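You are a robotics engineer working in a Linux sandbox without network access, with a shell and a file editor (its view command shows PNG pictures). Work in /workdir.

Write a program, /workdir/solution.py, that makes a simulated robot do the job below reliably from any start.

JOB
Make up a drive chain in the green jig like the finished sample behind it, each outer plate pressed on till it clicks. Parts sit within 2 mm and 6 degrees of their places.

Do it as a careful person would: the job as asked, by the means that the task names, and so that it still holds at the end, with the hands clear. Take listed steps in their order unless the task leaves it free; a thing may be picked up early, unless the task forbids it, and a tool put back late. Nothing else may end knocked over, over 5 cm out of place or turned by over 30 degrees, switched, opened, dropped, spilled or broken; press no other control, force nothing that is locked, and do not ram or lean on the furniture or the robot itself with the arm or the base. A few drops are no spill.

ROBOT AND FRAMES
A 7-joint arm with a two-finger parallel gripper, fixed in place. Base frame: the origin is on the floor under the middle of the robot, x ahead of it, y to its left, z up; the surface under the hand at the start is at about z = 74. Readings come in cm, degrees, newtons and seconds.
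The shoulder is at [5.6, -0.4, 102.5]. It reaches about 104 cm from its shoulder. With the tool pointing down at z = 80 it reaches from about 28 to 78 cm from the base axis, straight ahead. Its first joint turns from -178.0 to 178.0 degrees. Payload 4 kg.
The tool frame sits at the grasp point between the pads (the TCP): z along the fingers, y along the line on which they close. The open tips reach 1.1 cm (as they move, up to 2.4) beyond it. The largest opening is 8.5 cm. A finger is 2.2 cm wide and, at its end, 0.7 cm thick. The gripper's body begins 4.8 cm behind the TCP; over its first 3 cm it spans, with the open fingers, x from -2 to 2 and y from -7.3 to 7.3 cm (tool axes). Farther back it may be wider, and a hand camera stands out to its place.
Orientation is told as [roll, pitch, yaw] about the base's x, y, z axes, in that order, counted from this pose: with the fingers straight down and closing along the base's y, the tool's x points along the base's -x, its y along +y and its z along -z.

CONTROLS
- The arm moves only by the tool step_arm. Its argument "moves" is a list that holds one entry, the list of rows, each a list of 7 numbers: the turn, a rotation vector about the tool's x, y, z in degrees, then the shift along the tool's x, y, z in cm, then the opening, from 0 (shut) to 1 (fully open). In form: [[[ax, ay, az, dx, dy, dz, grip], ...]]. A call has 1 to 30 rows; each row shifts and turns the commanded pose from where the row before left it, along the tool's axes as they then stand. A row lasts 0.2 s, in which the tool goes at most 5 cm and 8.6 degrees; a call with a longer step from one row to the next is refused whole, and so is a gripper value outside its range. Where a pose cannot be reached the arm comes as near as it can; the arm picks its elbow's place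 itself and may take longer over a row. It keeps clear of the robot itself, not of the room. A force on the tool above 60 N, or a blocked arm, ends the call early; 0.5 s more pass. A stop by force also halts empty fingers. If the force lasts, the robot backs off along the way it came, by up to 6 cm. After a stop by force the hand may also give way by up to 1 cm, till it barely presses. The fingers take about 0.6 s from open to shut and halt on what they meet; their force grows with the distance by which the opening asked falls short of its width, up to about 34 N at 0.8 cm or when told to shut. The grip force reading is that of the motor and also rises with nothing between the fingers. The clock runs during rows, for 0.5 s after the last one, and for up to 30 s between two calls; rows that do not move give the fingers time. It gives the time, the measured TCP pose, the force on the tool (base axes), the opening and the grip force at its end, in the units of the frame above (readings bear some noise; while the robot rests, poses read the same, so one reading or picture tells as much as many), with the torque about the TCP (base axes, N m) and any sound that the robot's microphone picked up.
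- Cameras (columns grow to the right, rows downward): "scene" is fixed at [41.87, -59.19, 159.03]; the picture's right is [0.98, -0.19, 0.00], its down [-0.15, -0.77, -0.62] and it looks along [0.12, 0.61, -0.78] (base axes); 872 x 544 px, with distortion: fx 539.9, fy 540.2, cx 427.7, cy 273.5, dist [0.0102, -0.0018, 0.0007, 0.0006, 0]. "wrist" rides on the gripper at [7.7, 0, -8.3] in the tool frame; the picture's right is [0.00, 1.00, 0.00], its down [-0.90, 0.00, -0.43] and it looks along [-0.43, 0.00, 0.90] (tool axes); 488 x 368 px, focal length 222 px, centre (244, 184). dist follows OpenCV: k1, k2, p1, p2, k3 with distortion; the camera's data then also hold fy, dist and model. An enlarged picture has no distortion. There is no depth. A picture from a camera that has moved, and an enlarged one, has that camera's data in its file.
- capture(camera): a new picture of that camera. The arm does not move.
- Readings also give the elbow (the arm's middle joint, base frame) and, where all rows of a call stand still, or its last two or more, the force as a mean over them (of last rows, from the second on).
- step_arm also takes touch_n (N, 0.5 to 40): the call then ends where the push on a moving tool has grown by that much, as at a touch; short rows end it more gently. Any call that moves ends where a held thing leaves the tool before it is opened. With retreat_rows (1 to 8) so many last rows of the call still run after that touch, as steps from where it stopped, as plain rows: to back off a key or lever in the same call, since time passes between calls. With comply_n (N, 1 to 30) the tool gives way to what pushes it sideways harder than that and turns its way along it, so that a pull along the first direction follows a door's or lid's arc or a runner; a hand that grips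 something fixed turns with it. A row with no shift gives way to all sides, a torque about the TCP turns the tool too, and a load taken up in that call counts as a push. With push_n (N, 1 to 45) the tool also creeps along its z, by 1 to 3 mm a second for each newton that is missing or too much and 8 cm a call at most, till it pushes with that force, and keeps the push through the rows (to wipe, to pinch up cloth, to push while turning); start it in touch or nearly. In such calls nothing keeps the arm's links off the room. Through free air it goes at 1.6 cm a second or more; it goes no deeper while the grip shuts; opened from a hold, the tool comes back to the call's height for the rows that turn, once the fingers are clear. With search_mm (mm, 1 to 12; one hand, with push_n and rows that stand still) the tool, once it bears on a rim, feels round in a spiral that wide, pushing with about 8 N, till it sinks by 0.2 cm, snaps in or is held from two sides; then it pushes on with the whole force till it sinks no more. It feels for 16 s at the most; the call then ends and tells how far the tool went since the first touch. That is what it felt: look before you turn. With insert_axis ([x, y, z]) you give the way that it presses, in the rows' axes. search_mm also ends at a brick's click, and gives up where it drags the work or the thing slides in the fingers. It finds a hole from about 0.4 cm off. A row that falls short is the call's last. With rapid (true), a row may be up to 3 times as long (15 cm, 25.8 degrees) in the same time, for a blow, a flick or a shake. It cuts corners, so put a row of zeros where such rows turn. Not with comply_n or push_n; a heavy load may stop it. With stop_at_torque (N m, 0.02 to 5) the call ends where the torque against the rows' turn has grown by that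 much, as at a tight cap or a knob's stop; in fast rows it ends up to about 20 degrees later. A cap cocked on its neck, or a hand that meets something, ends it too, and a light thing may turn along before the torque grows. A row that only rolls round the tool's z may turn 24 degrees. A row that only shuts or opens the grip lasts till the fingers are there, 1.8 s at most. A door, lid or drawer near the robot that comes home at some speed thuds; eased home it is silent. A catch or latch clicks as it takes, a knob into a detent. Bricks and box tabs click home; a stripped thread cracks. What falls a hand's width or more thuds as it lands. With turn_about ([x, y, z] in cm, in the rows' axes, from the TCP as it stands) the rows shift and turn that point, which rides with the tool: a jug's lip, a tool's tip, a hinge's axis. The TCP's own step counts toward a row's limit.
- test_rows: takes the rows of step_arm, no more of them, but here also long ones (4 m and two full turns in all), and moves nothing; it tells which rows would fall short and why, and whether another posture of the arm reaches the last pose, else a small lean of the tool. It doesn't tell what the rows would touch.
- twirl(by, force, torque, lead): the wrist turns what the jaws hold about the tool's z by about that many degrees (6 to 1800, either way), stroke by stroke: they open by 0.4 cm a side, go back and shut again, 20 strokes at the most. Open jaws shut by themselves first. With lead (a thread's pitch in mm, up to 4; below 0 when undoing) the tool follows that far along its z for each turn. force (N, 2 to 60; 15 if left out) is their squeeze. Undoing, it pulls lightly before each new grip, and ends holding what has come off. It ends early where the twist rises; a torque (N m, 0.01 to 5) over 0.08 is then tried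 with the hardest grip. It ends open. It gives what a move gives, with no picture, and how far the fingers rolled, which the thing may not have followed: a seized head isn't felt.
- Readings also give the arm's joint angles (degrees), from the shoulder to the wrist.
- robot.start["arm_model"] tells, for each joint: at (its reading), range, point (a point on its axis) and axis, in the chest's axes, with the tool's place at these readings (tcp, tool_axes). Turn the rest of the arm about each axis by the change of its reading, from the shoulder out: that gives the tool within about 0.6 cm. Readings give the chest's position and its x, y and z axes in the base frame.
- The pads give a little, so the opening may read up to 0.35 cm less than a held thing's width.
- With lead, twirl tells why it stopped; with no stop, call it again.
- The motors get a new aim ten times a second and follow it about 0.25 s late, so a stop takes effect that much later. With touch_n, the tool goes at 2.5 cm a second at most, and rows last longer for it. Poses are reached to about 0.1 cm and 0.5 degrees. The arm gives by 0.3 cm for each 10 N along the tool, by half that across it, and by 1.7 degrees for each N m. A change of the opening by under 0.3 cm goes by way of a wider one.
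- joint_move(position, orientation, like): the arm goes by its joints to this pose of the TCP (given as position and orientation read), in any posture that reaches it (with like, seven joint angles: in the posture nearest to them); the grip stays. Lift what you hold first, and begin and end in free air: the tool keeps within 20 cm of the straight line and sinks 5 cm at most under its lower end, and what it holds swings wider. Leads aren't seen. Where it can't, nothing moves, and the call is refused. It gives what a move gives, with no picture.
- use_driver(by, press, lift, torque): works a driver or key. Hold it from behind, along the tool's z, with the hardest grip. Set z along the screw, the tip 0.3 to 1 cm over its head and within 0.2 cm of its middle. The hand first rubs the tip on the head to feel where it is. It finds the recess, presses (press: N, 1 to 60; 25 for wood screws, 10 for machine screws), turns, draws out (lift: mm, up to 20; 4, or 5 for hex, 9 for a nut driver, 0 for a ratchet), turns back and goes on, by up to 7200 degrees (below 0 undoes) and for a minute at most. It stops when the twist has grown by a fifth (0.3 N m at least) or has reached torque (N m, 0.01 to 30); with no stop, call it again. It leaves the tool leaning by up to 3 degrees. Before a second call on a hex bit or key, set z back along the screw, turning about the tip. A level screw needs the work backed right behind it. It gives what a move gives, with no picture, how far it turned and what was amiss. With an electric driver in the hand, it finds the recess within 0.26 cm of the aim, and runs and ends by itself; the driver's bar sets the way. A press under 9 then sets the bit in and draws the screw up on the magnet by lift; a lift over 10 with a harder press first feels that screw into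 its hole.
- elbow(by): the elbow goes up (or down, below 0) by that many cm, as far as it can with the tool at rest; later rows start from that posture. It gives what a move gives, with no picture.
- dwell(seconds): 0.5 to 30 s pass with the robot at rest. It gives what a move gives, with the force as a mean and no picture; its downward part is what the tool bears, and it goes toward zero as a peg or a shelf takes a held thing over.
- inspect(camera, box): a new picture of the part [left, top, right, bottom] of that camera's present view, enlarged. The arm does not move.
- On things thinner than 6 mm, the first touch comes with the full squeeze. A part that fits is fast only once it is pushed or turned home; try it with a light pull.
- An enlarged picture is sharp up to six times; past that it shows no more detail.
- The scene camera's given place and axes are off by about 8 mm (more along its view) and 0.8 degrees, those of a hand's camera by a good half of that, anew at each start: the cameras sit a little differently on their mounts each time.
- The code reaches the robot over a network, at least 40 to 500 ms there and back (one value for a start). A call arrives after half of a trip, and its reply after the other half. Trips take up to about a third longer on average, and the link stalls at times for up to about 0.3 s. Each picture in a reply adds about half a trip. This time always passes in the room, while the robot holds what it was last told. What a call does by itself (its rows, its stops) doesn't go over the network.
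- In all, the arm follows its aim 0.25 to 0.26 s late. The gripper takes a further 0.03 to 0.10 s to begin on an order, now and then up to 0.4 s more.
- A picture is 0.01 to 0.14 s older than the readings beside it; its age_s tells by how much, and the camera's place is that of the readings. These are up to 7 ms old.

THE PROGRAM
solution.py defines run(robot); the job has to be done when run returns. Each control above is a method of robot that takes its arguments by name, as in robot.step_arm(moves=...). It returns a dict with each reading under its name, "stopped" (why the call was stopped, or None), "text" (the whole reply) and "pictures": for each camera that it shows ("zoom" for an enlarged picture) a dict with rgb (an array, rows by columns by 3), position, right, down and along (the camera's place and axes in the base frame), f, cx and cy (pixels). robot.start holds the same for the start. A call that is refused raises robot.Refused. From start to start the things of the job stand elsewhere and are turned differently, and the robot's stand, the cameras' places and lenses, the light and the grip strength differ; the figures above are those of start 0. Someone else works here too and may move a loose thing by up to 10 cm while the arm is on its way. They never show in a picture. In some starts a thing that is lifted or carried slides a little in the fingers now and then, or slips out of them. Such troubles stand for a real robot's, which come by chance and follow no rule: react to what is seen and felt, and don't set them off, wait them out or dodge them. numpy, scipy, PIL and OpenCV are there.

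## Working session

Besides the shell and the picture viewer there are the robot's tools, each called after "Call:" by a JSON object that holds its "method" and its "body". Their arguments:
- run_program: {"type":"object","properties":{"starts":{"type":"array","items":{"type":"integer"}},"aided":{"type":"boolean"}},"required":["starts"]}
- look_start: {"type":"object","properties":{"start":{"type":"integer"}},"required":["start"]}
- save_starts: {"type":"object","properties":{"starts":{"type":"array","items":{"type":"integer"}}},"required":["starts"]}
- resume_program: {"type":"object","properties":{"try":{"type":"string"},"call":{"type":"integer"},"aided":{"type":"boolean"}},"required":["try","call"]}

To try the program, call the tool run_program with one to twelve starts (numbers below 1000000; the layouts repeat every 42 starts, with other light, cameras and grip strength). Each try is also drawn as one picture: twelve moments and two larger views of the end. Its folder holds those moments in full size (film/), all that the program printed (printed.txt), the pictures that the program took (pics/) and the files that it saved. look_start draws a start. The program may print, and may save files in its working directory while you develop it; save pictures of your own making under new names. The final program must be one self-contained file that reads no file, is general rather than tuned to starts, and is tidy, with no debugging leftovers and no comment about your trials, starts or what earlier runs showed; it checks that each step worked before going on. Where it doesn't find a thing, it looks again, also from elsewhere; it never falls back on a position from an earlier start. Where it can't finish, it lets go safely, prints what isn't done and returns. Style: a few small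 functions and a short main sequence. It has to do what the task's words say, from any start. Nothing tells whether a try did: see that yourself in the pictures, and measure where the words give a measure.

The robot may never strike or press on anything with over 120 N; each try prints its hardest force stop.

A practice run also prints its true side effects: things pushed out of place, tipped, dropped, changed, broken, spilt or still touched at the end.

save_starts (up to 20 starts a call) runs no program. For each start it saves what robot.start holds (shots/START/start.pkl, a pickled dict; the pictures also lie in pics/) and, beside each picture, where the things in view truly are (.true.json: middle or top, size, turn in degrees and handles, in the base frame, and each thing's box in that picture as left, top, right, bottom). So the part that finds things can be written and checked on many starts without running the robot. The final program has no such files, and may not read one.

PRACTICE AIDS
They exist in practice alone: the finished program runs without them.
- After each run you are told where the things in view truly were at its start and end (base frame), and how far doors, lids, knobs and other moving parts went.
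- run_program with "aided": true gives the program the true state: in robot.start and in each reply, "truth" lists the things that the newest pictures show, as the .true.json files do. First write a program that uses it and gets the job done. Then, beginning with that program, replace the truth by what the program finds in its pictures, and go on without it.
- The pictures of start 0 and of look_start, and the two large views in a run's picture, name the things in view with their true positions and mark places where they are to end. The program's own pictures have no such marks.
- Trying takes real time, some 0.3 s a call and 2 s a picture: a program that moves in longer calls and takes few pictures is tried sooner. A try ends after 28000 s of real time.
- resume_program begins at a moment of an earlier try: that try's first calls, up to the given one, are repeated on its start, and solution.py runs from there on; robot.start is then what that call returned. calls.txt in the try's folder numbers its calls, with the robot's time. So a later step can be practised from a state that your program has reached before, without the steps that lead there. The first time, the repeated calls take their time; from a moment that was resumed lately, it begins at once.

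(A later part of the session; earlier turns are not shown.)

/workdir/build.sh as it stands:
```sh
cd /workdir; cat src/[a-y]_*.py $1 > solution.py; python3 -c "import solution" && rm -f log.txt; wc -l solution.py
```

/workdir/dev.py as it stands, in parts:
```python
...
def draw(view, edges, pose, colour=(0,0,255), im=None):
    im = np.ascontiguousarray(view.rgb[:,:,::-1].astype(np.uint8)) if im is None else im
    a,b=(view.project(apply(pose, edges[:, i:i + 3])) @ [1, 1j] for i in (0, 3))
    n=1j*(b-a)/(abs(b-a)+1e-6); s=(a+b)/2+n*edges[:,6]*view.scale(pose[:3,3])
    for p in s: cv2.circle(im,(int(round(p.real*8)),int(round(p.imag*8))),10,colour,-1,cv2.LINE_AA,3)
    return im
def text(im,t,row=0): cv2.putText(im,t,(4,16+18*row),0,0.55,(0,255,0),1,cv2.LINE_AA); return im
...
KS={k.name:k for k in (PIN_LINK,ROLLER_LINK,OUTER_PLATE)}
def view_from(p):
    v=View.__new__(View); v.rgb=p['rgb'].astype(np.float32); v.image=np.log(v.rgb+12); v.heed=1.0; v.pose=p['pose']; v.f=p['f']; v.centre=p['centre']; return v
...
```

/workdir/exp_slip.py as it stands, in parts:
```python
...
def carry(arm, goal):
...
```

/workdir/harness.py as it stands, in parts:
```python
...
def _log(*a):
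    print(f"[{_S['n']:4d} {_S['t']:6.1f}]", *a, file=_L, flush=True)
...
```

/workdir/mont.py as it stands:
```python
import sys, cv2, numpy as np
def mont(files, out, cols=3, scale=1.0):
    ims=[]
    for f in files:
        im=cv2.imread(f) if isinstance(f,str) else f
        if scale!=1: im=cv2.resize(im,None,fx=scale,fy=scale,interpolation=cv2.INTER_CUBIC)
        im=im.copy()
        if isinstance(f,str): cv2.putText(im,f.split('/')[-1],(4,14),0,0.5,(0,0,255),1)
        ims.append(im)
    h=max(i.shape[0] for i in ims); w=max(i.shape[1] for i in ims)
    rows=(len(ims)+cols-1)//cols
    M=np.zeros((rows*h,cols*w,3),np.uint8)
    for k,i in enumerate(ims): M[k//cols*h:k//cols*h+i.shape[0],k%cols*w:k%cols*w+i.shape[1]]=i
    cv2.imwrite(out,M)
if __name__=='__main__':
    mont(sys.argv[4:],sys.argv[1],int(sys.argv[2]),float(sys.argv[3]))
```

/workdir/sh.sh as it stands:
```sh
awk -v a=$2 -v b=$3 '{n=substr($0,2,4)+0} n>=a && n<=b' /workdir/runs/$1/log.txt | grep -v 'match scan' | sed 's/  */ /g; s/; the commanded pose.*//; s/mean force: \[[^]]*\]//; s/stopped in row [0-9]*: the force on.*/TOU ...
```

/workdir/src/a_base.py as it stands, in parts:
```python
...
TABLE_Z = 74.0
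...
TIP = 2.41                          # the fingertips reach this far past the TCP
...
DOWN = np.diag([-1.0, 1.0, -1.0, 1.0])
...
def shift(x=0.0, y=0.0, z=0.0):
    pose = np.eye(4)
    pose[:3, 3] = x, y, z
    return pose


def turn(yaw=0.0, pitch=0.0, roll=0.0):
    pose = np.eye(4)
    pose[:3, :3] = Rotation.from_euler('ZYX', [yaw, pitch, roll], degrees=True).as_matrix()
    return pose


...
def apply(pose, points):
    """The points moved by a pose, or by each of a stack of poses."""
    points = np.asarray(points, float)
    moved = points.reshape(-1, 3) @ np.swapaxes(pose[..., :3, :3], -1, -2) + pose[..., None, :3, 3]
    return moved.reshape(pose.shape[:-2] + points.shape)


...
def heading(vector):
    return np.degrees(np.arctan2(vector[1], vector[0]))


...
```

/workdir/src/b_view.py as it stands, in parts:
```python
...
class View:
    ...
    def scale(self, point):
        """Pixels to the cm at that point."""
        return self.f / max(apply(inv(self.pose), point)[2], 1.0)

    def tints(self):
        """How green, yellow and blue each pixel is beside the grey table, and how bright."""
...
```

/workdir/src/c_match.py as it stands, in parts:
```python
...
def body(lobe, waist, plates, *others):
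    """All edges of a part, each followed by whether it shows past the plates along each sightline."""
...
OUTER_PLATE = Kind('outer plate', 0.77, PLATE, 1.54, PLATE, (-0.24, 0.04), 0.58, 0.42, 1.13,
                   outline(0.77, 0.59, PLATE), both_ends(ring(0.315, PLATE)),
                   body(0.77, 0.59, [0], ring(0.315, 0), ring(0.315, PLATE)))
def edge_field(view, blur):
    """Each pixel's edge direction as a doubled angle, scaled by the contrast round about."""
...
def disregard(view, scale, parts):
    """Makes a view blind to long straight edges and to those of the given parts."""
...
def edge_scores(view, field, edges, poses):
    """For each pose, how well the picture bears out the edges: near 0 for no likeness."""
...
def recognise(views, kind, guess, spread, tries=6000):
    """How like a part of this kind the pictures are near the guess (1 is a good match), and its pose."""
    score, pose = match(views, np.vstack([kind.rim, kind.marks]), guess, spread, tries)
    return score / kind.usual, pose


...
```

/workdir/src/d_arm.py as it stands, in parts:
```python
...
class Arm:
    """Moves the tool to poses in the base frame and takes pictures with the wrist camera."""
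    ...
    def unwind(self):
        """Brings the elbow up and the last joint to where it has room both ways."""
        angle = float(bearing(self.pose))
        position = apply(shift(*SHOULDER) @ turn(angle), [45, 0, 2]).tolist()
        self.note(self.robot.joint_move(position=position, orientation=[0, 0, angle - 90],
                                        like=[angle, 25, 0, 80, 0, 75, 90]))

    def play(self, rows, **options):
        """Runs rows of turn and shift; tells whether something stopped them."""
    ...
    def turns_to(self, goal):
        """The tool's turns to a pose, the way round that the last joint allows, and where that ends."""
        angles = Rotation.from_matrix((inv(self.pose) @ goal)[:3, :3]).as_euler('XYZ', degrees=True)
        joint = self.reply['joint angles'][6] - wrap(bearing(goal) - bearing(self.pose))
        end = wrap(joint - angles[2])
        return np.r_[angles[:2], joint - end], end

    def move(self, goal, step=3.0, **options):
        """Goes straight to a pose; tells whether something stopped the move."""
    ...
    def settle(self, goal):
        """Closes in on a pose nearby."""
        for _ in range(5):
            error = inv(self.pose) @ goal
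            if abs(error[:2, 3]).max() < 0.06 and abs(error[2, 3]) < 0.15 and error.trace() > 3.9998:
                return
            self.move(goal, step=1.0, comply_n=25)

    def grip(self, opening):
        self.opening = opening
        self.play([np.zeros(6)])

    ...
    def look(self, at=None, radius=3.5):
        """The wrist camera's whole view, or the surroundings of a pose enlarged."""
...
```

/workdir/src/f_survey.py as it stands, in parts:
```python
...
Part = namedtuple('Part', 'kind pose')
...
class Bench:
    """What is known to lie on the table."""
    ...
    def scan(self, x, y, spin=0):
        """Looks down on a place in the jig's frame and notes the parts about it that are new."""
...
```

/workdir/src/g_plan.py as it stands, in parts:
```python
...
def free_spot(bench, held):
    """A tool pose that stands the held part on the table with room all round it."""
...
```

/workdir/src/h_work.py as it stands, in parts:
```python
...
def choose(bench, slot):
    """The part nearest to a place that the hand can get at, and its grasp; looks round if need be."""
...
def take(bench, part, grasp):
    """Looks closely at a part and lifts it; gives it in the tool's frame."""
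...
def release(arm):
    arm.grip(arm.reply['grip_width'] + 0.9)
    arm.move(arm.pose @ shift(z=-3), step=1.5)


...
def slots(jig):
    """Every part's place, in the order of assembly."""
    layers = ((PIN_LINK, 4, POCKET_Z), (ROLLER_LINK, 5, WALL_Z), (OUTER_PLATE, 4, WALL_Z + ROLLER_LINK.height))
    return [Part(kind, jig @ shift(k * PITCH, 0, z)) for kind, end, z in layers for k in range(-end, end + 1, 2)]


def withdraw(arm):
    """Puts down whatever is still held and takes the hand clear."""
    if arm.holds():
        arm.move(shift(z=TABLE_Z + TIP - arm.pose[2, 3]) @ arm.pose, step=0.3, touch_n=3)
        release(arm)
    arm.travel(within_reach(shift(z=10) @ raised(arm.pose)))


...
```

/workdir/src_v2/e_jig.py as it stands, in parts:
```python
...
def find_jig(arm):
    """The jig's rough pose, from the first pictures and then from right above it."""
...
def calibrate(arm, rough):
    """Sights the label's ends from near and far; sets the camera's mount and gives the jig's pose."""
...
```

```bash
cd /workdir; cat > hl.sh <<'E'
for f in "$@"; do echo "== $f"; grep -E 'NOTE [a-z_]+ (Mishap|Trouble)|induced|anyhow close|left the tool|out of reach|< take cost -?[0-9]\.|< take cost [0-9]|feel True|real sec' runs/$f/log.txt | sed -E 's/ +/ /g; s/^\[ ?([0-9]+) [0-9.]+\]/\1/; s/ held \[.*//; s/; the commanded.*//; s/ F \[.*stopped in/ /; s/outer plate/O/; s/pin link/P/; s/roller link/R/; s/NOTE //; s/anyhow //; s/ yaw [-0-9.]+//; s/take Mishap//; s/ z \[.*//; s/the fingers //' | grep -v 'carry\|seat Mishap\|set_down Mishap a part' | cut -c1-130; done
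E
sh hl.sh 016_start1 016_start5 016_start19 016_start26
```

```text
== 016_start1
129 induced drop 0.25
148 close P 0.59 tilt 0 jig [-17.43 3.8 1.03] TRUE d[-0.03 -0.02 0.07] tilt 0
222 induced drop 0.1
245 close R 0.57 tilt 0 jig [-14.71 -11.81 0.68] TRUE d[-0.02 -0. 0.02] tilt 0
400 induced drop 0.0
436 close O 0.52 tilt 34 jig [ 2.43 -7.23 0.86] TRUE d[0.01 0.04 0.04] tilt 145
446 < take cost 6.3 w 3.4 feel False lean 0/34
500 induced drop 0.25
531 close O 0.37 tilt 1 jig [ 6.32 -2.31 0.89] TRUE d[-0.01 0.02 0.01] tilt 0
541 < take cost -18.5 w 1.5 feel True lean 0/0
574  the O is not where it was seen
604 close O 0.35 tilt 1 jig [ 6.31 -2.3 0.87] TRUE d[-0.02 0.02 0.03] tilt 0
614  shut beside the O
646 close O 0.36 tilt 3 jig [ 6.42 -2.15 0.92] TRUE d[-0.08 0.03 -0.02] tilt 0
650  the O is not where it was seen
682 close O 0.35 tilt 0 jig [ 6.42 -2.15 0.86] TRUE d[-0.07 0.03 0.04] tilt 0
692  shut beside the O
723 close O 0.33 tilt 1 jig [ 6.47 -2. 0.85] TRUE d[-0.02 -0.03 0.05] tilt 0
727  the O is not where it was seen
757 close O 0.34 tilt 3 jig [ 6.45 -2.01 0.83] TRUE d[-0.02 -0.04 0.07] tilt 0
761  the O is not where it was seen
792 close O 0.37 tilt 0 jig [ 6.45 -2. 0.87] TRUE d[-0.02 -0.04 0.03] tilt 0
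796  the O is not where it was seen
826 close O 0.37 tilt 1 jig [ 6.46 -2.01 0.85] TRUE d[-0.01 -0.04 0.05] tilt 0
830  the O is not where it was seen
861 close O 0.35 tilt 0 jig [ 6.47 -2. 0.88] TRUE d[-0.02 -0.03 0.02] tilt 0
865  the O is not where it was seen
895 close O 0.37 tilt 0 jig [ 6.45 -2. 0.86] TRUE d[-0.02 -0.04 0.04] tilt 0
899  the O is not where it was seen
930 close O 0.35 tilt 2 jig [ 6.46 -2.01 0.85] TRUE d[-0.01 -0.03 0.05] tilt 0
930 fit Trouble the next O could not be fitted
932 real seconds 2191 cpu 424
== 016_start5
107 < take cost 2.5 w 0.6 feel False lean 10/10
181 induced drop 0.0
216 close P 0.55 tilt 104 jig [-18.39 -18.18 0.48] TRUE d[0.07 0.11 0.02] tilt 105
219 . 1 [53.18, 33.19, 83.8] F [-1.0, -0.2, 0.0] w 8.57 j7 39/5/14 out of reach, approached as far as the arm can: row 1 (row 1: j
230 < take cost 13.8 w 3.5 feel False lean 32/72
341 induced drop 0.0
382 close R 0.49 tilt 90 jig [ -1.33 -17.3 0.8 ] TRUE d[0.06 0.07 0.1 ] tilt 90
391 < take cost 8.7 w 3.8 feel False lean 32/58
460 . 11 [65.39, -3.03, 84.56]  row 9: the held thing left the tool
486 close R 0.50 tilt 0 jig [25.51 -7.88 0.66] TRUE d[-0.01 0.1 0.04] tilt 0
546 induced drop 0.0
586 close O 0.59 tilt 22 jig [ -6.03 -11.49 0.33] TRUE d[0.05 0.06 0.07] tilt 157
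598 < take cost 10.4 w 3.4 feel False lean 0/22
708 induced drop 0.0
738 close O 0.58 tilt 8 jig [ 2.95 -6.72 0.3 ] TRUE d[ 0.07 0.03 -0. ] tilt 9
751 < take cost 18.8 w 1.6 feel True lean 0/8
809 . 2 [49.5, -1.65, 76.85]  row 2: the held thing left the tool
810 < take cost -18.9 w 1.5 feel True lean 0/0
842 close O 0.66 tilt 0 jig [ 13.33 -19.41 0.06] TRUE d[0.04 0.03 0.04] tilt 0
860 < take cost -18.9 w 1.5 feel True lean 0/0
881 < take cost -18.6 w 1.5 feel True lean 0/0
891 real seconds 1858 cpu 355
== 016_start19
84 induced drop 0.1
117 close P 0.50 tilt 105 jig [-5.83 6.95 0.49] TRUE d[ 0.02 -0.04 0.01] tilt 105
128 < take cost 16.6 w 3.5 feel False lean 32/73
130 . 22 [70.5, -3.19, 84.6] F [-0.6, -0.4, -0.8] w 3.45 j7 -8/42/-74 out of reach, approached as far as the arm can: row 5 (row 5
160 . 20 [71.15, 11.96, 84.61]  row 2: the held thing left the tool
192 close P 0.47 tilt 104 jig [-17.39 6.17 0.48] TRUE d[0.09 0. 0.02] tilt 105
202 < take cost 15.1 w 3.5 feel False lean 40/64
314 < take cost 3.8 w 0.6 feel False lean 15/15
315 . 2 [80.88, 19.49, 80.61]  row 1: the held thing left the tool
336 close P 0.56 tilt 0 jig [-22.32 16.91 1.05] TRUE d[ 0.05 -0.02 0.05] tilt 0
407 < take cost 3.8 w 1.8 feel False lean 15/15
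412 induced drop 0.8
438 close R 0.53 tilt 0 jig [22.89 6.22 0.67] TRUE d[ 0.09 -0.02 0.03] tilt 0
512  shut beside the R
534 close R 0.50 tilt 0 jig [39.5 15.89 0.66] TRUE d[0.03 0. 0.04] tilt 0
545 < take cost 7.5 w 1.8 feel False lean 30/30
647 induced drop 0.5
674 close O 0.51 tilt 0 jig [ 4.62 -11.06 0.5 ] TRUE d[ 0.04 -0.01 0. ] tilt 0
687 < take cost 5.0 w 1.5 feel True lean 10/10
761 . 3 [56.27, -24.88, 76.94]  row 3: the held thing left the tool
762 < take cost -18.8 w 1.5 feel True lean 0/0
787 close O 0.65 tilt 2 jig [21.74 -7.82 0.07] TRUE d[0.02 0.02 0.03] tilt 0
801  shut beside the O
825 close O 0.65 tilt 1 jig [21.74 -7.82 0.1 ] TRUE d[ 0.03 0.02 -0. ] tilt 0
837 . 3 [56.03, -24.68, 76.83]  row 3: the held thing left the tool
838 < take cost -18.6 w 1.5 feel True lean 0/0
865 close O 0.63 tilt 1 jig [21.64 -8.11 0.1 ] TRUE d[ 0.01 0.01 -0. ] tilt 0
878 < take cost -18.6 w 1.5 feel True lean 0/0
883 induced drop 0.0
909 close O 0.62 tilt 1 jig [21.55 -8.25 0.12] TRUE d[ 0.05 -0.08 -0.02] tilt 0
921  shut beside the O
945 close O 0.67 tilt 1 jig [21.61 -8.28 0.07] TRUE d[ 0.08 -0.02 0.03] tilt 0
960 < take cost -18.5 w 1.5 feel True lean 0/0
969 real seconds 2040 cpu 307
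== 016_start26
88 induced drop 0.5
108 close P 0.45 tilt 0 jig [-9.58 3.22 1.98] TRUE d[-0.05 -0.04 -0.08] tilt 0
153  shut beside the P
177 close P 0.55 tilt 0 jig [ 12.64 -15.21 1.08] TRUE d[-0.01 0.07 0.02] tilt 0
263 . 9 [45.18, -2.8, 84.44]  row 1: the held thing left the tool
289 close R 0.55 tilt 0 jig [ 9.38 -19.02 0.68] TRUE d[-0.01 0.01 0.02] tilt 0
337 . 1 [54.63, -21.92, 80.22]  row 1: the held thing left the tool
362 close R 0.56 tilt 1 jig [28.85 -9.46 0.71] TRUE d[-0.06 -0.02 -0.01] tilt 0
415 induced drop 0.1
438 close R 0.55 tilt 1 jig [ 30.29 -16.92 0.69] TRUE d[0.01 0.02 0.01] tilt 0
520 induced drop 0.25
547 close O 0.49 tilt 13 jig [ 5.2 -6.65 0.3 ] TRUE d[0.02 0.03 0. ] tilt 15
559 < take cost 11.1 w 3.4 feel False lean 0/13
620 induced drop 0.0
646 close O 0.65 tilt 2 jig [28.48 -3.91 0.09] TRUE d[-0.01 0.02 0.01] tilt 0
658  shut beside the O
688 close O 0.63 tilt 3 jig [ 9.87 -18.88 0.06] TRUE d[-0.05 0. 0.04] tilt 0
700  shut beside the O
728 close O 0.61 tilt 1 jig [ 9.89 -18.84 0.09] TRUE d[0.01 0.02 0.01] tilt 0
739  shut beside the O
768 close O 0.62 tilt 1 jig [ 9.9 -18.88 0.07] TRUE d[-0.05 0.03 0.03] tilt 0
780 . 1 [45.05, -2.97, 79.82]  row 1: the held thing left the tool
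780 < take cost -18.9 w 1.5 feel True lean 0/0
809 close O 0.65 tilt 1 jig [ 10.73 -18.95 0.08] TRUE d[-0.07 0.06 0.02] tilt 0
820 < take cost -18.7 w 1.5 feel True lean 0/0
838 . 3 [60.1, -21.46, 76.62]  row 3: the held thing left the tool
839 < take cost -18.7 w 1.5 feel True lean 0/0
864 close O 0.61 tilt 1 jig [28.36 -4.12 0.09] TRUE d[-0. -0. 0.01] tilt 0
879  shut beside the O
911 close O 0.67 tilt 1 jig [28.51 -3.78 0.07] TRUE d[-0.04 0.05 0.03] tilt 0
926 < take cost -18.7 w 1.5 feel True lean 0/0
936 real seconds 2047 cpu 368
```

```bash
cd /workdir; sh sh.sh 016_start26 650 657 170; sh sh.sh 016_start26 694 699 170; sh sh.sh 016_start26 773 780 170; sh sh.sh 016_start26 814 820 170;  sh sh.sh 016_start26 833 838 170; sh sh.sh 016_start1 608 613 170; sh hl.sh 016_start33 016_start59 | grep -v 'not where' | cut -c1-110; grep -h "out of reach" runs/016*/log.txt | sed 's/.*j7//' | cut -c1-220
```

```text
[ 650 1055.8] . 1 [45.28, -2.89, 84.5] F [-0.1, 0.1, -0.1] w 2.41 j7 40/70/-35 
[ 651 1055.8] match take outer plate 1.01 off [0.03 0.01 0. 0.08 0. 0. ] at [ 45.24 -2.92 74. -89.01] TRUE d[-0.04 0.02 -0.02] yaw -89.0 tilt 0 z [74.0, 74.2]
[ 652 1057.6] . 2 [45.23, -2.93, 78.98] F [-0.9, -0.5, 1.0] w 2.41 j7 36/63/-29 
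[ 653 1059.5] . 6 {'touch_n': 6} [45.3, -2.98, 76.53] F [-0.1, 0.3, -0.4] w 2.41 j7 34/60/-26 
[ 654 1060.4] . 1 {'comply_n': 25} [45.27, -2.89, 76.46] F [-0.1, -0.1, -0.1] w 2.41 j7 34/60/-26 
[ 655 1061.7] . 5 {'touch_n': 2} [45.2, -2.92, 76.4] F [1.1, -0.2, 0.4] w 2.41 j7 34/60/-25 TOUCH
[ 656 1063.0] . 1 [45.24, -2.94, 76.62] F [-0.5, -0.3, 5.6] w 0.0 j7 34/60/-26 
[ 657 1064.6] . 1 [45.24, -2.93, 76.66] F [0.3, 0.4, 0.5] w 0.99 j7 34/60/-26 

[ 694 1129.0] . 2 [45.23, -3.01, 78.99] F [0.3, 0.8, -0.7] w 2.38 j7 37/65/-16 
[ 695 1129.9] . 1 {'comply_n': 25} [45.09, -2.89, 79.05] F [-0.6, 0.4, -0.4] w 2.38 j7 37/66/-16 
[ 696 1131.8] . 6 {'touch_n': 6} [45.16, -2.91, 76.49] F [-0.4, -0.6, -0.2] w 2.38 j7 35/62/-13 
[ 697 1133.3] . 5 {'touch_n': 2} [45.16, -2.88, 76.38] F [-0.4, 0.9, 0.2] w 2.42 j7 35/62/-13 TOUCH
[ 698 1134.4] . 1 [45.2, -2.89, 76.62] F [-0.3, -0.5, 5.3] w 0.02 j7 35/62/-13 
[ 699 1135.9] . 1 [45.2, -2.89, 76.66] F [-0.4, -0.7, 0.5] w 0.99 j7 35/62/-13 

[ 773 1265.9] match take outer plate 0.99 off [-0.05 0.01 0. -0.05 0. 0. ] at [ 45.16 -2.98 74. 113.24] TRUE d[-0.06 0.08 -0.02] yaw -67.0 tilt 0 z [74.0, 74.2]
[ 774 1267.8] . 2 [45.13, -2.89, 78.94] F [-0.3, 0.5, 0.4] w 2.46 j7 39/69/-3 
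[ 775 1268.7] . 1 {'comply_n': 25} [45.2, -3.01, 79.16] F [0.9, -0.5, -0.7] w 2.46 j7 39/69/-3 
[ 776 1270.6] . 6 {'touch_n': 6} [45.1, -2.96, 76.43] F [-0.4, -0.3, -0.7] w 2.43 j7 37/66/-1 
[ 777 1271.8] . 5 {'touch_n': 2} [45.12, -2.92, 76.39] F [0.0, 0.5, 0.1] w 2.43 j7 37/66/-1 TOUCH
[ 778 1272.9] . 1 [45.13, -2.92, 76.45] F [0.2, -0.3, 1.5] w 1.55 j7 37/66/-1 
[ 779 1274.2] . 3 [45.08, -2.88, 77.41] F [0.0, -0.4, -0.5] w 1.55 j7 38/67/-2 
[ 780 1275.4] . 1 [45.05, -2.97, 79.82] F [0.0, -0.3, 0.2] w 0.0 j7 39/69/-4 stopped in row 1: the held thing left the tool
[ 780 1275.4] < take cost -18.9 w 1.5 feel True lean 0/0 held [ 0.07 0. 2.39 180. 0. 180. ]
[ 780 1275.4] > seat outer plate outer plate
[ 780 1275.4] NOTE seat Mishap a part slipped out of the fingers
[ 780 1275.4] > hunt outer plate
[ 780 1275.4] > scan

[ 814 1334.9] match take outer plate 1.05 off [ 0.02 0.02 0. -0.14 0. 0. ] at [45.09 -3.74 74. 5.81] TRUE d[-0.09 0.04 -0.02] yaw 6.0 tilt 0 z [74.0, 74.2]
[ 815 1336.6] . 2 [45.05, -3.71, 78.99] F [0.1, -0.5, 0.1] w 2.48 j7 30/54/61 
[ 816 1338.5] . 6 {'touch_n': 6} [45.1, -3.7, 76.5] F [-0.1, 0.3, -0.1] w 2.48 j7 28/50/64 
[ 817 1340.1] . 5 {'touch_n': 2} [45.14, -3.7, 76.39] F [-0.4, 0.6, -0.3] w 2.48 j7 28/50/64 TOUCH
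[ 818 1341.2] . 1 [45.15, -3.71, 76.42] F [0.4, -0.3, 0.9] w 1.55 j7 28/50/64 
[ 819 1342.5] . 3 [45.16, -3.6, 77.38] F [-0.1, 0.2, 0.0] w 1.55 j7 29/51/63 
[ 820 1343.4] . 1 [45.15, -3.73, 79.83] F [-0.5, -0.2, 0.0] w 1.55 j7 31/54/60 
[ 820 1343.4] < take cost -18.7 w 1.5 feel True lean 0/0 held [ -0.05 0. 2.39 -0. 0. 180. ]
[ 820 1343.4] > seat outer plate outer plate

[ 833 1362.3] . 6 {'touch_n': 6} [60.12, -21.45, 76.46] F [-0.2, -0.1, 0.8] w 2.39 j7 9/71/-54 
[ 834 1363.2] . 1 {'comply_n': 25} [60.08, -21.61, 76.49] F [-0.2, -0.1, 0.9] w 2.39 j7 9/71/-54 
[ 835 1364.2] . 1 {'comply_n': 25} [60.12, -21.52, 76.39] F [-0.3, 0.1, 0.4] w 2.39 j7 9/71/-55 
[ 836 1365.5] . 5 {'touch_n': 2} [60.15, -21.51, 76.39] F [0.7, 0.1, 0.8] w 2.39 j7 9/71/-55 TOUCH
[ 837 1366.6] . 1 [60.22, -21.52, 76.59] F [0.5, 0.4, 4.1] w 1.45 j7 9/71/-55 
[ 838 1367.8] . 3 [60.1, -21.46, 76.62] F [0.9, 1.0, -0.9] w 0.0 j7 9/71/-55 stopped in row 3: the held thing left the tool

[ 608 997.0] match take outer plate 0.86 off [-0.02 0.02 0. -0.32 0. 0. ] at [ 61.74 0.7 74.82 -88.77] TRUE d[-0.04 0. -0.03] yaw -89.0 tilt 0 z [74.8, 75.0]
[ 609 998.8] . 2 [60.58, 0.67, 79.94] F [1.3, -0.8, 0.5] w 4.29 j7 1/0/-1 
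[ 610 1000.7] . 6 {'touch_n': 6} [60.53, 0.75, 77.29] F [0.2, 0.0, 0.1] w 4.29 j7 1/0/-1 
[ 611 1003.0] . 5 {'touch_n': 2} [60.56, 0.7, 77.03] F [0.2, 0.6, 0.4] w 4.29 j7 1/0/0 TOUCH
[ 612 1004.5] . 1 [60.58, 0.86, 77.41] F [-1.2, 1.5, 6.1] w 0.0 j7 1/0/-1 
[ 613 1006.3] . 1 [60.56, 0.85, 77.46] F [0.4, -0.8, 1.3] w 0.98 j7 1/0/-1 

== 016_start33
87 induced drop 0.5
123 close P 0.50 tilt 105 jig [ -3.39 -12.01 0.48] TRUE d[ 0.01 -0.07 0.02] tilt 105
133 < take cost 11.6 w 3.4 feel False lean 40/65
200 < take cost 1.3 w 0.6 feel False lean 5/5
297 induced drop 0.8
317 close R 0.53 tilt 1 jig [-16.87 6.43 0.67] TRUE d[-0.04 -0.04 0.03] tilt 0
328 < take cost 3.8 w 1.8 feel False lean 15/15
394  shut beside the R
416 close R 0.58 tilt 0 jig [ 15.28 -17.99 0.7 ] TRUE d[ 0.01 -0.1 -0. ] tilt 0
537 < take cost 24.6 w 1.8 feel False lean 20/20
639 induced drop 0.8
671 close O 0.45 tilt 32 jig [ 1.55 -6.38 0.72] TRUE d[-0.01 -0.03 0.08] tilt 33
680 < take cost 20.3 w 3.1 feel False lean 0/32
734 induced drop 0.8
766 close O 0.33 tilt 1 jig [-0.16 -2.06 0.85] TRUE d[-0.04 -0.04 0.05] tilt 0
778 . 3 [46.92, 28.82, 76.66]  row 3: the held thing left the tool
779 < take cost -18.9 w 1.5 feel True lean 0/0
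802 close O 0.66 tilt 1 jig [ -1.67 -17.04 0.04] TRUE d[-0.06 -0.06 0.06] tilt 0
812 . 1 [47.03, 28.95, 76.63]  row 1: the held thing left the tool
814  shut beside the O
846 close O 0.66 tilt 1 jig [ -1.14 -17.19 0.08] TRUE d[-0. -0.02 0.02] tilt 0
861 . 2 [46.78, 28.15, 76.8]  row 2: the held thing left the tool
862 < take cost -18.9 w 1.5 feel True lean 0/0
889 close O 0.64 tilt 0 jig [ -0.7 -17.18 0.09] TRUE d[-0.01 -0.09 0.01] tilt 0
901 . 3 [46.91, 27.87, 76.64]  row 1: the held thing left the tool
902 < take cost -18.9 w 1.5 feel True lean 0/0
947 close O 0.66 tilt 0 jig [ 0.63 -16.89 0.05] TRUE d[-0.01 -0.06 0.05] tilt 0
958 . 2 [47.17, 26.61, 76.64]  row 2: the held thing left the tool
959 < take cost -18.8 w 1.5 feel True lean 0/0
998 close O 0.62 tilt 1 jig [ 0.99 -16.44 0.05] TRUE d[-0.06 -0.1 0.05] tilt 0
1016  shut beside the O
1042 close O 0.61 tilt 1 jig [ 1.13 -16.35 0.06] TRUE d[-0.05 -0.05 0.04] tilt 0
1054 < take cost -18.8 w 1.5 feel True lean 0/0
1095 close O 0.31 tilt 1 jig [-0.16 -2.06 0.88] TRUE d[-0.03 -0.04 0.02] tilt 0
1130 close O 0.34 tilt 0 jig [-0.17 -2.05 0.86] TRUE d[-0.05 -0.05 0.04] tilt 0
1165 close O 0.35 tilt 1 jig [-0.16 -2.06 0.85] TRUE d[-0.04 -0.04 0.05] tilt 0
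1199 close O 0.33 tilt 1 jig [-0.17 -2.05 0.88] TRUE d[-0.04 -0.05 0.02] tilt 0
1235 close O 0.33 tilt 0 jig [-0.16 -2.05 0.84] TRUE d[-0.04 -0.04 0.06] tilt 0
1271 close O 0.34 tilt 1 jig [-0.17 -2.05 0.83] TRUE d[-0.04 -0.05 0.07] tilt 0
1305 close O 0.34 tilt 0 jig [-0.17 -2.06 0.88] TRUE d[-0.03 -0.05 0.02] tilt 0
1340 close O 0.33 tilt 2 jig [-0.17 -2.05 0.86] TRUE d[-0.05 -0.05 0.04] tilt 0
1376 close O 0.34 tilt 1 jig [-0.17 -2.04 0.86] TRUE d[-0.05 -0.05 0.04] tilt 0
1411 close O 0.34 tilt 0 jig [-0.17 -2.06 0.85] TRUE d[-0.03 -0.05 0.05] tilt 0
1411 fit Trouble the next O could not be fitted
1413 real seconds 3287 cpu 815
== 016_start59
86 induced drop 0.5
117 close P 0.49 tilt 20 jig [-12.79 0.86 2.14] TRUE d[-0.04 0.02 -0.04] tilt 21
126 < take cost 3.6 w 2.5 feel False lean 0/20
207 < take cost 10.0 w 0.6 feel False lean 40/40
256 < take cost 2.5 w 0.6 feel False lean 10/10
300 . 7 [69.84, 20.86, 84.46]  row 7: the held thing left the tool
319 close R 0.50 tilt 0 jig [-5.33 5.33 0.72] TRUE d[-0.02 -0.03 -0.02] tilt 0
412 induced drop 0.8
445 close R 0.41 tilt 10 jig [11.41 -4.67 1.79] TRUE d[-0.03 0.02 0.01] tilt 11
454 < take cost 2.3 w 1.8 feel False lean 0/10
591 induced drop 0.1
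624 close O 0.21 tilt 90 jig [12.12 -1.49 0.88] TRUE d[-2.21 3.02 -0.18] tilt 120
637 close O 0.21 tilt 90 jig [12.13 -1.49 0.39] TRUE d[-2.22 3.03 0.31] tilt 120
650 close O 0.21 tilt 89 jig [12.09 0.18 1.05] TRUE d[-3.88 3. -0.35] tilt 120
663 close O 0.23 tilt 89 jig [12.13 0.11 2.23] TRUE d[-3.82 3.04 -1.53] tilt 120
796 close O 0.21 tilt 90 jig [12.12 -1.5 0.9 ] TRUE d[-2.2 3.02 -0.2 ] tilt 120
809 close O 0.21 tilt 90 jig [12.12 -1.15 0.75] TRUE d[-2.55 3.03 -0.05] tilt 120
841 close O 0.31 tilt 90 jig [18.89 -5.79 -0. ] TRUE d[2.08 9.8 0.7 ] tilt 120
851  shut beside the O
884 close O 0.28 tilt 75 jig [15.87 -6.55 0.11] TRUE d[2.85 6.88 0.69] tilt 89
900 close O 0.26 tilt 74 jig [15.94 -6.62 0.18] TRUE d[2.91 6.95 0.62] tilt 89
917 close O 0.26 tilt 72 jig [15.87 -6.57 0.19] TRUE d[2.87 6.88 0.61] tilt 89
932 close O 0.17 tilt 88 jig [12.21 0.02 1.2 ] TRUE d[-3.72 3.21 -0.4 ] tilt 89
945 close O 0.16 tilt 88 jig [12.18 -0.15 0.53] TRUE d[-3.56 3.19 0.27] tilt 89
1058 close O 0.28 tilt 74 jig [15.86 -6.54 0.16] TRUE d[2.84 6.87 0.64] tilt 89
1074 close O 0.26 tilt 74 jig [15.88 -6.71 -0.2 ] TRUE d[3. 6.89 1. ] tilt 89
1091 close O 0.26 tilt 75 jig [15.88 -6.56 0.13] TRUE d[2.86 6.89 0.67] tilt 89
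1104 close O 0.22 tilt 89 jig [12.15 -0.18 2.23] TRUE d[-3.53 3.15 -1.43] tilt 89
1117 close O 0.21 tilt 89 jig [12.14 -0.15 2.49] TRUE d[-3.55 3.15 -1.69] tilt 89
1149 close O 0.20 tilt 89 jig [12.13 -1.21 1.03] TRUE d[-2.49 3.14 -0.23] tilt 89
1162 close O 0.23 tilt 89 jig [12.14 -0.25 2.34] TRUE d[-3.46 3.15 -1.54] tilt 89
1174 close O 0.28 tilt 74 jig [15.85 -6.52 0.21] TRUE d[2.81 6.86 0.59] tilt 89
1187 close O 0.22 tilt 89 jig [12.1 0.05 0.85] TRUE d[-3.75 3.11 -0.05] tilt 89
1203 close O 0.25 tilt 73 jig [15.89 -6.5 0.29] TRUE d[2.8 6.9 0.51] tilt 89
1217 close O 0.28 tilt 74 jig [15.87 -6.57 0.17] TRUE d[2.86 6.88 0.63] tilt 89
1232 close O 0.26 tilt 75 jig [15.86 -6.57 0.11] TRUE d[2.86 6.87 0.69] tilt 89
1265 close O 0.29 tilt 89 jig [ 9.03 -3.66 0.79] TRUE d[-0.04 0.04 0.01] tilt 89
1278 close O 0.30 tilt 89 jig [ 9.04 -3.66 0.77] TRUE d[-0.04 0.05 0.03] tilt 89
1293 close O 0.27 tilt 74 jig [15.89 -6.57 0.13] TRUE d[2.87 6.9 0.67] tilt 89
1307 close O 0.21 tilt 89 jig [12.14 0.25 1.57] TRUE d[-3.96 3.14 -0.77] tilt 89
1323 close O 0.25 tilt 72 jig [15.88 -6.6 0.16] TRUE d[2.9 6.89 0.64] tilt 89
1340 close O 0.27 tilt 72 jig [15.86 -6.57 0.15] TRUE d[2.86 6.87 0.65] tilt 89
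1340 choose Trouble no O was found that the hand can get at
1343 real seconds 6301 cpu 3179
 -8/42/-74 out of reach, approached as far as the arm can: row 5 (row 5: joint 4, 6 at its end (1 is at the shoulder); short by 0.6 cm and 2.0 degrees)
 39/5/14 out of reach, approached as far as the arm can: row 1 (row 1: joint 6 at its end (1 is at the shoulder); short by 0.5 cm and 2.0 degrees)
```

```bash
cd /workdir; cat > exp_flat.py <<'E'

def _run(robot):
    arm = Arm(robot); arm.unwind()
    bench = Bench(arm, calibrate(arm, find_jig(arm))); bench.scan(-11, -2); bench.scan(11, -2)
    bench.first_seen = list(bench.loose); slot = slots(bench.jig)[12]
    part, grasp = choose(bench, slot); held = take(bench, part, grasp)
    tool = free_spot(bench, held); carry(arm, shift(z=1.2) @ tool); arm.move(shift(z=-0.7) @ tool, step=0.2, touch_n=3); release(arm)
    pose = tool @ held.pose; pose[2, 3] = TABLE_Z; pose = shift(*pose[:3, 3]) @ turn(heading(pose[:2, 0])); res = {}
    ways = [(0, 0), (10, 0), (20, 0), (0, 0.35), (10, 0.35), (5, 0.2)]
    for i in range(48):
        load, squeeze = ways[i % 6]; ends = i // 6 % 2; w = 3.45 if ends else 1.54
        def toolof(p): return min((p @ turn(s + 90 * ends) @ DOWN @ shift(z=-TIP - 0.04) for s in (0, 180)), key=lambda t: abs(arm.turns_to(t)[1]))
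        arm.move(toolof(pose) @ shift(z=-7)); arm.grip(w + 0.9)
        like, pose = recognise([arm.look(pose)], OUTER_PLATE, pose, (1.8, 1.8, 0, 60, 0, 0))
        if like < 0.65: _log('NOTE lost'); break
        t = toolof(pose); arm.move(t @ shift(z=-1.5)); arm.settle(t @ shift(z=-1.5))
        arm.move(t @ shift(z=0.5), step=0.2, touch_n=2); z0 = arm.pose[2, 3]
        if load: arm.play([[0, 0, 0, 0, 0, 0.03 * load]])
        f0 = arm.reply['force'][2]
        arm.grip(w - squeeze if squeeze else 0); z1, f1, w1, g1 = arm.pose[2, 3], arm.reply['force'][2], arm.reply['grip_width'], arm.reply['grip_force']
        arm.move(shift(z=1) @ arm.pose, step=0.5); w2 = arm.reply['grip_width']; arm.grip(0); arm.move(shift(z=1) @ arm.pose); arm.play([np.zeros(6)] * 5); w3 = arm.reply['grip_width']
        _log('NOTE flat', load, squeeze, ends, f'z {z0:.2f} {z1:.2f} F {f0} {f1} w {w1} {w2} {w3} g {g1}')
        res.setdefault((load, squeeze), []).append(int(w3 > 1))
        if w3 > 1: arm.move(t @ shift(z=0.3), step=0.3, touch_n=2); arm.grip(w + 0.9)
    print(res); withdraw(arm)
E
sh build.sh "harness.py exp_flat.py"
```

```text
1062 solution.py
```

Call:
{"method": "run_program", "body": {"starts": [26,33]}}

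```text
start 26: the program crashed; ended at 109 s after 72 calls; force stops 0; side effects: wj outer is still touched; picture: runs/017_start26/film.png
truly, at the start (base frame, cm): pin link middle [70.7, 17.9, 75.1], turned 170.0 degrees; pin link middle [50.4, 24.8, 75.1], turned 129.0 degrees; pin link middle [57.3, 23.1, 75.1], turned 33.0 degrees; pin link middle [65.7, 35.5, 75.1], turned 25.0 degrees; pin link middle [48.1, 3.3, 75.1], turned 91.0 degrees; roller link middle [45.4, -24.4, 74.7], turned 70.0 degrees; roller link middle [45.1, -2.8, 74.7], turned 83.0 degrees; roller link middle [64.1, -23.7, 74.7], turned -94.0 degrees; roller link middle [54.4, -21.9, 74.7], turned -174.0 degrees; roller link middle [71.4, -6.1, 74.7], turned 132.0 degrees; roller link middle [68.2, -15.7, 74.7], turned -16.0 degrees; outer plate middle [54.7, 13.1, 75.3], turned -89.0 degrees; outer plate middle [54.8, 6.5, 75.3], turned -89.0 degrees; outer plate middle [54.9, -0.1, 75.3], turned -89.0 degrees; outer plate middle [55.1, -6.7, 75.3], turned -89.0 degrees; outer plate middle [55.2, -13.3, 75.3], turned -89.0 degrees
truly, at the end (base frame, cm): pin link middle [70.7, 17.9, 75.1], turned 170.0 degrees; pin link middle [50.4, 24.8, 75.1], turned 129.0 degrees; pin link middle [57.3, 23.1, 75.1], turned 33.0 degrees; pin link middle [65.7, 35.5, 75.1], turned 25.0 degrees; pin link middle [48.1, 3.3, 75.1], turned 91.0 degrees; roller link middle [45.4, -24.4, 74.7], turned 70.0 degrees; roller link middle [45.1, -2.8, 74.7], turned 83.0 degrees; roller link middle [64.1, -23.7, 74.7], turned -94.0 degrees; roller link middle [54.4, -21.9, 74.7], turned -174.0 degrees; roller link middle [71.4, -6.1, 74.7], turned 132.0 degrees; roller link middle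 [68.2, -15.7, 74.7], turned -16.0 degrees; outer plate middle [54.8, 13.1, 78.9], turned -89.0 degrees; outer plate middle [54.8, 6.5, 75.3], turned -89.0 degrees; outer plate middle [54.9, -0.1, 75.3], turned -89.0 degrees; outer plate middle [55.0, -6.7, 75.3], turned -89.0 degrees; outer plate middle [55.2, -13.3, 75.3], turned -89.0 degrees
Traceback (most recent call last):
  File "solution.py", line 1033, in run
    try: _run(_Spy(robot))
         ~~~~^^^^^^^^^^^^^
  File "solution.py", line 1044, in _run
    tool = free_spot(bench, held); carry(arm, shift(z=1.2) @ tool); arm.move(shift(z=-0.7) @ tool, step=0.2, touch_n=3); release(arm)
  File "solution.py", line 759, in free_spot
    raise Trouble('there is no free spot on the table')
<run_path>.Trouble: there is no free spot on the table

start 33: the program ran to its end; ended at 932 s after 709 calls; force stops 0; side effects: none; picture: runs/017_start33/film.png
truly, at the start (base frame, cm): pin link middle [36.7, 43.9, 75.1], turned 169.0 degrees; pin link middle [46.6, 28.7, 75.1], turned 107.0 degrees; pin link middle [56.8, 54.7, 75.1], turned 128.0 degrees; pin link middle [43.7, 58.5, 75.1], turned -123.0 degrees; pin link middle [40.6, 34.8, 75.1], turned -39.0 degrees; roller link middle [50.3, 5.8, 74.7], turned -83.0 degrees; roller link middle [85.1, 16.4, 74.7], turned 12.0 degrees; roller link middle [73.2, 24.3, 74.7], turned -68.0 degrees; roller link middle [49.9, -4.1, 74.7], turned 74.0 degrees; roller link middle [43.4, 19.3, 74.7], turned 146.0 degrees; roller link middle [67.7, 9.6, 74.7], turned 114.0 degrees; outer plate middle [58.5, 39.8, 75.3], turned -99.0 degrees; outer plate middle [57.5, 33.2, 75.3], turned -99.0 degrees; outer plate middle [56.5, 26.7, 75.3],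 turned -99.0 degrees; outer plate middle [55.5, 20.2, 75.3], turned -99.0 degrees; outer plate middle [54.4, 13.7, 75.3], turned -99.0 degrees
truly, at the end (base frame, cm): pin link middle [36.7, 43.9, 75.1], turned 169.0 degrees; pin link middle [46.6, 28.7, 75.1], turned 107.0 degrees; pin link middle [56.8, 54.7, 75.1], turned 128.0 degrees; pin link middle [43.7, 58.5, 75.1], turned -123.0 degrees; pin link middle [40.6, 34.8, 75.1], turned -39.0 degrees; roller link middle [50.3, 5.8, 74.7], turned -83.0 degrees; roller link middle [85.1, 16.4, 74.7], turned 12.0 degrees; roller link middle [73.2, 24.3, 74.7], turned -68.0 degrees; roller link middle [43.4, 19.3, 74.7], turned 146.0 degrees; roller link middle [67.7, 9.6, 74.7], turned 114.0 degrees; outer plate middle [58.5, 39.8, 75.3], turned -99.0 degrees; outer plate middle [49.2, 37.1, 74.1], turned -82.0 degrees; outer plate middle [56.5, 26.7, 75.3], turned -99.0 degrees; outer plate middle [55.5, 20.2, 75.3], turned -99.0 degrees; outer plate middle [54.4, 13.7, 75.3], turned -99.0 degrees; plate rail middle [56.5, 26.7, 74.6], turned -99.0 degrees
{(0, 0): [0, 1, 0, 1, 0, 1, 1, 0], (10, 0): [1, 1, 1, 0, 1, 1, 1, 0], (20, 0): [1, 1, 1, 1, 1, 1, 1, 1], (0, 0.35): [1, 0, 1, 0, 1, 0, 1, 0], (10, 0.35): [1, 0, 0, 0, 1, 0, 1, 0], (5, 0.2): [1, 0, 1, 0, 1, 0, 0, 0]}
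```

```bash
cd /workdir; grep 'NOTE flat' runs/017_start33/log.txt | cut -c25-110 | sort -s -k1,2n | grep -v ' 0.35 \| 0.2 [01] '
```

```text
0 0 0 z 76.38 76.54 F 0.3 3.3 w 1.5 0.0 0.0 g 39.4
0 0 1 z 76.20 76.33 F 0.6 2.7 w 3.44 3.44 3.44 g 40.0
0 0 0 z 76.38 76.61 F 0.5 4.5 w 0.02 0.02 0.02 g 29.9
0 0 1 z 76.20 76.34 F 1.6 2.7 w 3.44 3.44 3.44 g 37.8
0 0 0 z 76.40 76.62 F -0.2 3.8 w 0.01 0.01 0.01 g 29.9
0 0 1 z 76.20 76.35 F 0.2 2.3 w 3.44 3.44 3.44 g 39.6
0 0 0 z 76.40 76.42 F 1.0 1.1 w 1.57 1.57 1.57 g 39.5
0 0 1 z 76.22 76.60 F 0.3 6.4 w 0.0 0.0 0.0 g 30.1
10 0 0 z 76.39 76.43 F 5.2 5.7 w 1.53 1.53 1.53 g 39.2
10 0 1 z 76.19 76.31 F 4.5 8.8 w 3.43 3.43 3.43 g 39.7
10 0 0 z 76.39 76.41 F 5.2 5.5 w 1.53 1.53 1.53 g 39.6
10 0 1 z 76.19 76.61 F 4.4 11.5 w 0.0 0.0 0.0 g 29.8
10 0 0 z 76.39 76.41 F 4.9 5.4 w 1.55 1.55 1.55 g 39.9
10 0 1 z 76.20 76.32 F 4.8 6.2 w 3.44 3.44 3.44 g 33.6
10 0 0 z 76.39 76.43 F 4.7 5.8 w 1.57 1.57 1.57 g 39.6
10 0 1 z 76.23 76.63 F 4.3 11.3 w 0.01 0.01 0.01 g 30.1
20 0 0 z 76.39 76.41 F 8.8 11.2 w 1.56 1.56 1.56 g 40.1
20 0 1 z 76.20 76.34 F 9.8 13.6 w 3.44 3.44 3.44 g 40.1
20 0 0 z 76.40 76.43 F 9.5 10.5 w 1.59 1.59 1.59 g 40.1
20 0 1 z 76.19 76.33 F 9.2 11.3 w 3.42 3.42 3.42 g 39.2
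20 0 0 z 76.38 76.42 F 10.8 9.9 w 1.54 1.54 1.54 g 39.9
20 0 1 z 76.19 76.32 F 8.2 11.4 w 3.44 3.44 3.44 g 39.7
20 0 0 z 76.40 76.42 F 7.9 9.8 w 1.55 1.55 1.55 g 39.8
20 0 1 z 76.20 76.33 F 8.2 10.7 w 3.45 3.45 3.45 g 39.6
```

```bash
cd /workdir; cat > t22.py <<'E'
from dev import *
def hunts(pat='runs/016_*'):
    H=[]
    for d in sorted(glob.glob(pat)):
        try: L=pickle.load(open(d+'/hunts.pkl','rb'))
        except FileNotFoundError: continue
        for h in L:
            h['run']=d[9:]; k=h['K']=KS[h['kind']]
            kn=[apply(p,[0,0,KS[n].height/2]) for n,p in h['known']]
            h['stray']=[t for t in h['truth'] or [] if t['name']==h['kind'] and all(norm(np.array(t['centre'])-q)>.7 for q in kn)]
            H.append(h)
    return H
def err(h,p): return min([norm(np.array(t['centre'])-apply(p,[0,0,h['K'].height/2])) for t in h['stray']]+[9])
def views(h):
    V=[view_from(p) for p in h['views']]
    for v in V: disregard(v,v.scale(h['middle']),[Part(KS[n],p) for n,p in h['known']])
    return V
if __name__=='__main__':
    H=hunts(*sys.argv[1:])
    for k in KS:
        for close in (0,1):
            T=[];F=[]
            for h in H:
                if h['kind']==k and (h['reach']<1.5)==close:
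                    t=[s for m,s,p in h['found'] if err(h,p)<.4]; f=[s for m,s,p in h['found'] if err(h,p)>2]
                    T+=[max(t)] if t else []; F+=f
            print(k,'close' if close else 'cell','true',np.sort(T)[:14],len(T),'false',np.sort(F)[::-1][:10],len(F))
    print([(i,h['run'],len(h['found'])) for i,h in enumerate(H) if h['reach']>1.5 and len(h['found'])>5])
E
OMP_NUM_THREADS=1 timeout 300 python3 t22.py
```

```text
pin link cell true [0.39 0.51] 2 false [0.19 0.05] 2
pin link close true [0.45 0.47 0.49 0.5  0.5  0.55 0.55 0.56 0.59] 9 false [] 0
roller link cell true [0.35 0.43] 2 false [] 0
roller link close true [0.41 0.49 0.5  0.5  0.5  0.53 0.53 0.55 0.55 0.56 0.57 0.58] 12 false [] 0
outer plate cell true [0.23 0.25 0.37 0.39 0.4  0.4  0.4  0.4  0.4  0.41 0.41 0.41 0.41 0.41] 27 false [0.32 0.31 0.27 0.26 0.25 0.25 0.23 0.22 0.2  0.2 ] 85
outer plate close true [0.29 0.3  0.31 0.33 0.33 0.33 0.33 0.33 0.34 0.34 0.34 0.34 0.34 0.34] 49 false [0.31 0.31 0.31 0.3  0.29 0.28 0.28 0.28 0.28 0.28] 317
[(58, 'start33', 16), (100, 'start59', 11), (105, 'start59', 11), (108, 'start59', 40), (122, 'start59', 11)]
```

```bash
cd /workdir; cat > t23.py <<'E'
from t22 import *
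H=hunts(); out=[]; rnd=np.random.default_rng(0); ims=[]
def sc(V,k,p):
    e=k.body.copy(); return np.mean([edge_scores(v,edge_field(v,max(.025*v.scale(p[:3,3]),.9)),e,p[None])[0] for v in V])
T=[];F=[]
for i,h in enumerate(H):
    if h['kind']!='outer plate' or h['reach']>1.5: continue
    m,s,p=h['found'][0]; e=err(h,p)
    if .4<e<2 or s>.6 and i%4 or e<.4 and .3<s<.38 and i%3: continue
    V=views(h); a=sc(V,h['K'],p)
    for v in V:
        _,y,_,l=v.tints(); k=int(.3*v.scale(p[:3,3]))|1
        v.heed=v.heed*np.float32(cv2.dilate(np.uint8((y>.25)|(l>1.8)),np.ones((k,k))))
    b=sc(V,h['K'],p); (T if e<.4 else F).append((round(float(a),2),round(float(b),2)))
    if (e<.4 and s<.36 or e>2 and b>.15) and len(ims)<6: ims+=[text(draw(v,h['K'].body,p),f'{i} {e:.1f} {b:.2f}') for v in V[:2]] if not ims or i-last>4 else []; last=i
print(sorted(T)); print(sorted(F)); mont(ims,'m.png',4)
E
OMP_NUM_THREADS=1 timeout 500 python3 t23.py
```

```text
[(0.3, 0.3), (0.31, 0.31), (0.33, 0.33), (0.34, 0.34), (0.34, 0.34), (0.35, 0.35), (0.37, 0.37), (0.37, 0.37), (0.46, 0.46), (0.51, 0.51), (0.53, 0.53), (0.53, 0.53), (0.6, 0.6), (0.62, 0.62), (0.65, 0.58), (0.65, 0.65), (0.65, 0.65), (0.69, 0.59)]
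[(0.16, 0.03), (0.16, 0.07), (0.16, 0.11), (0.17, 0.04), (0.17, 0.08), (0.17, 0.11), (0.18, 0.04), (0.2, 0.05), (0.2, 0.07), (0.21, 0.12), (0.21, 0.13), (0.22, 0.08), (0.22, 0.09), (0.24, 0.1), (0.26, 0.0), (0.26, 0.0), (0.26, 0.0), (0.27, 0.0), (0.27, 0.0), (0.27, 0.0), (0.27, 0.0), (0.28, 0.0), (0.28, 0.0), (0.28, 0.0), (0.28, 0.0), (0.28, 0.0), (0.28, 0.0), (0.28, 0.0)]
```

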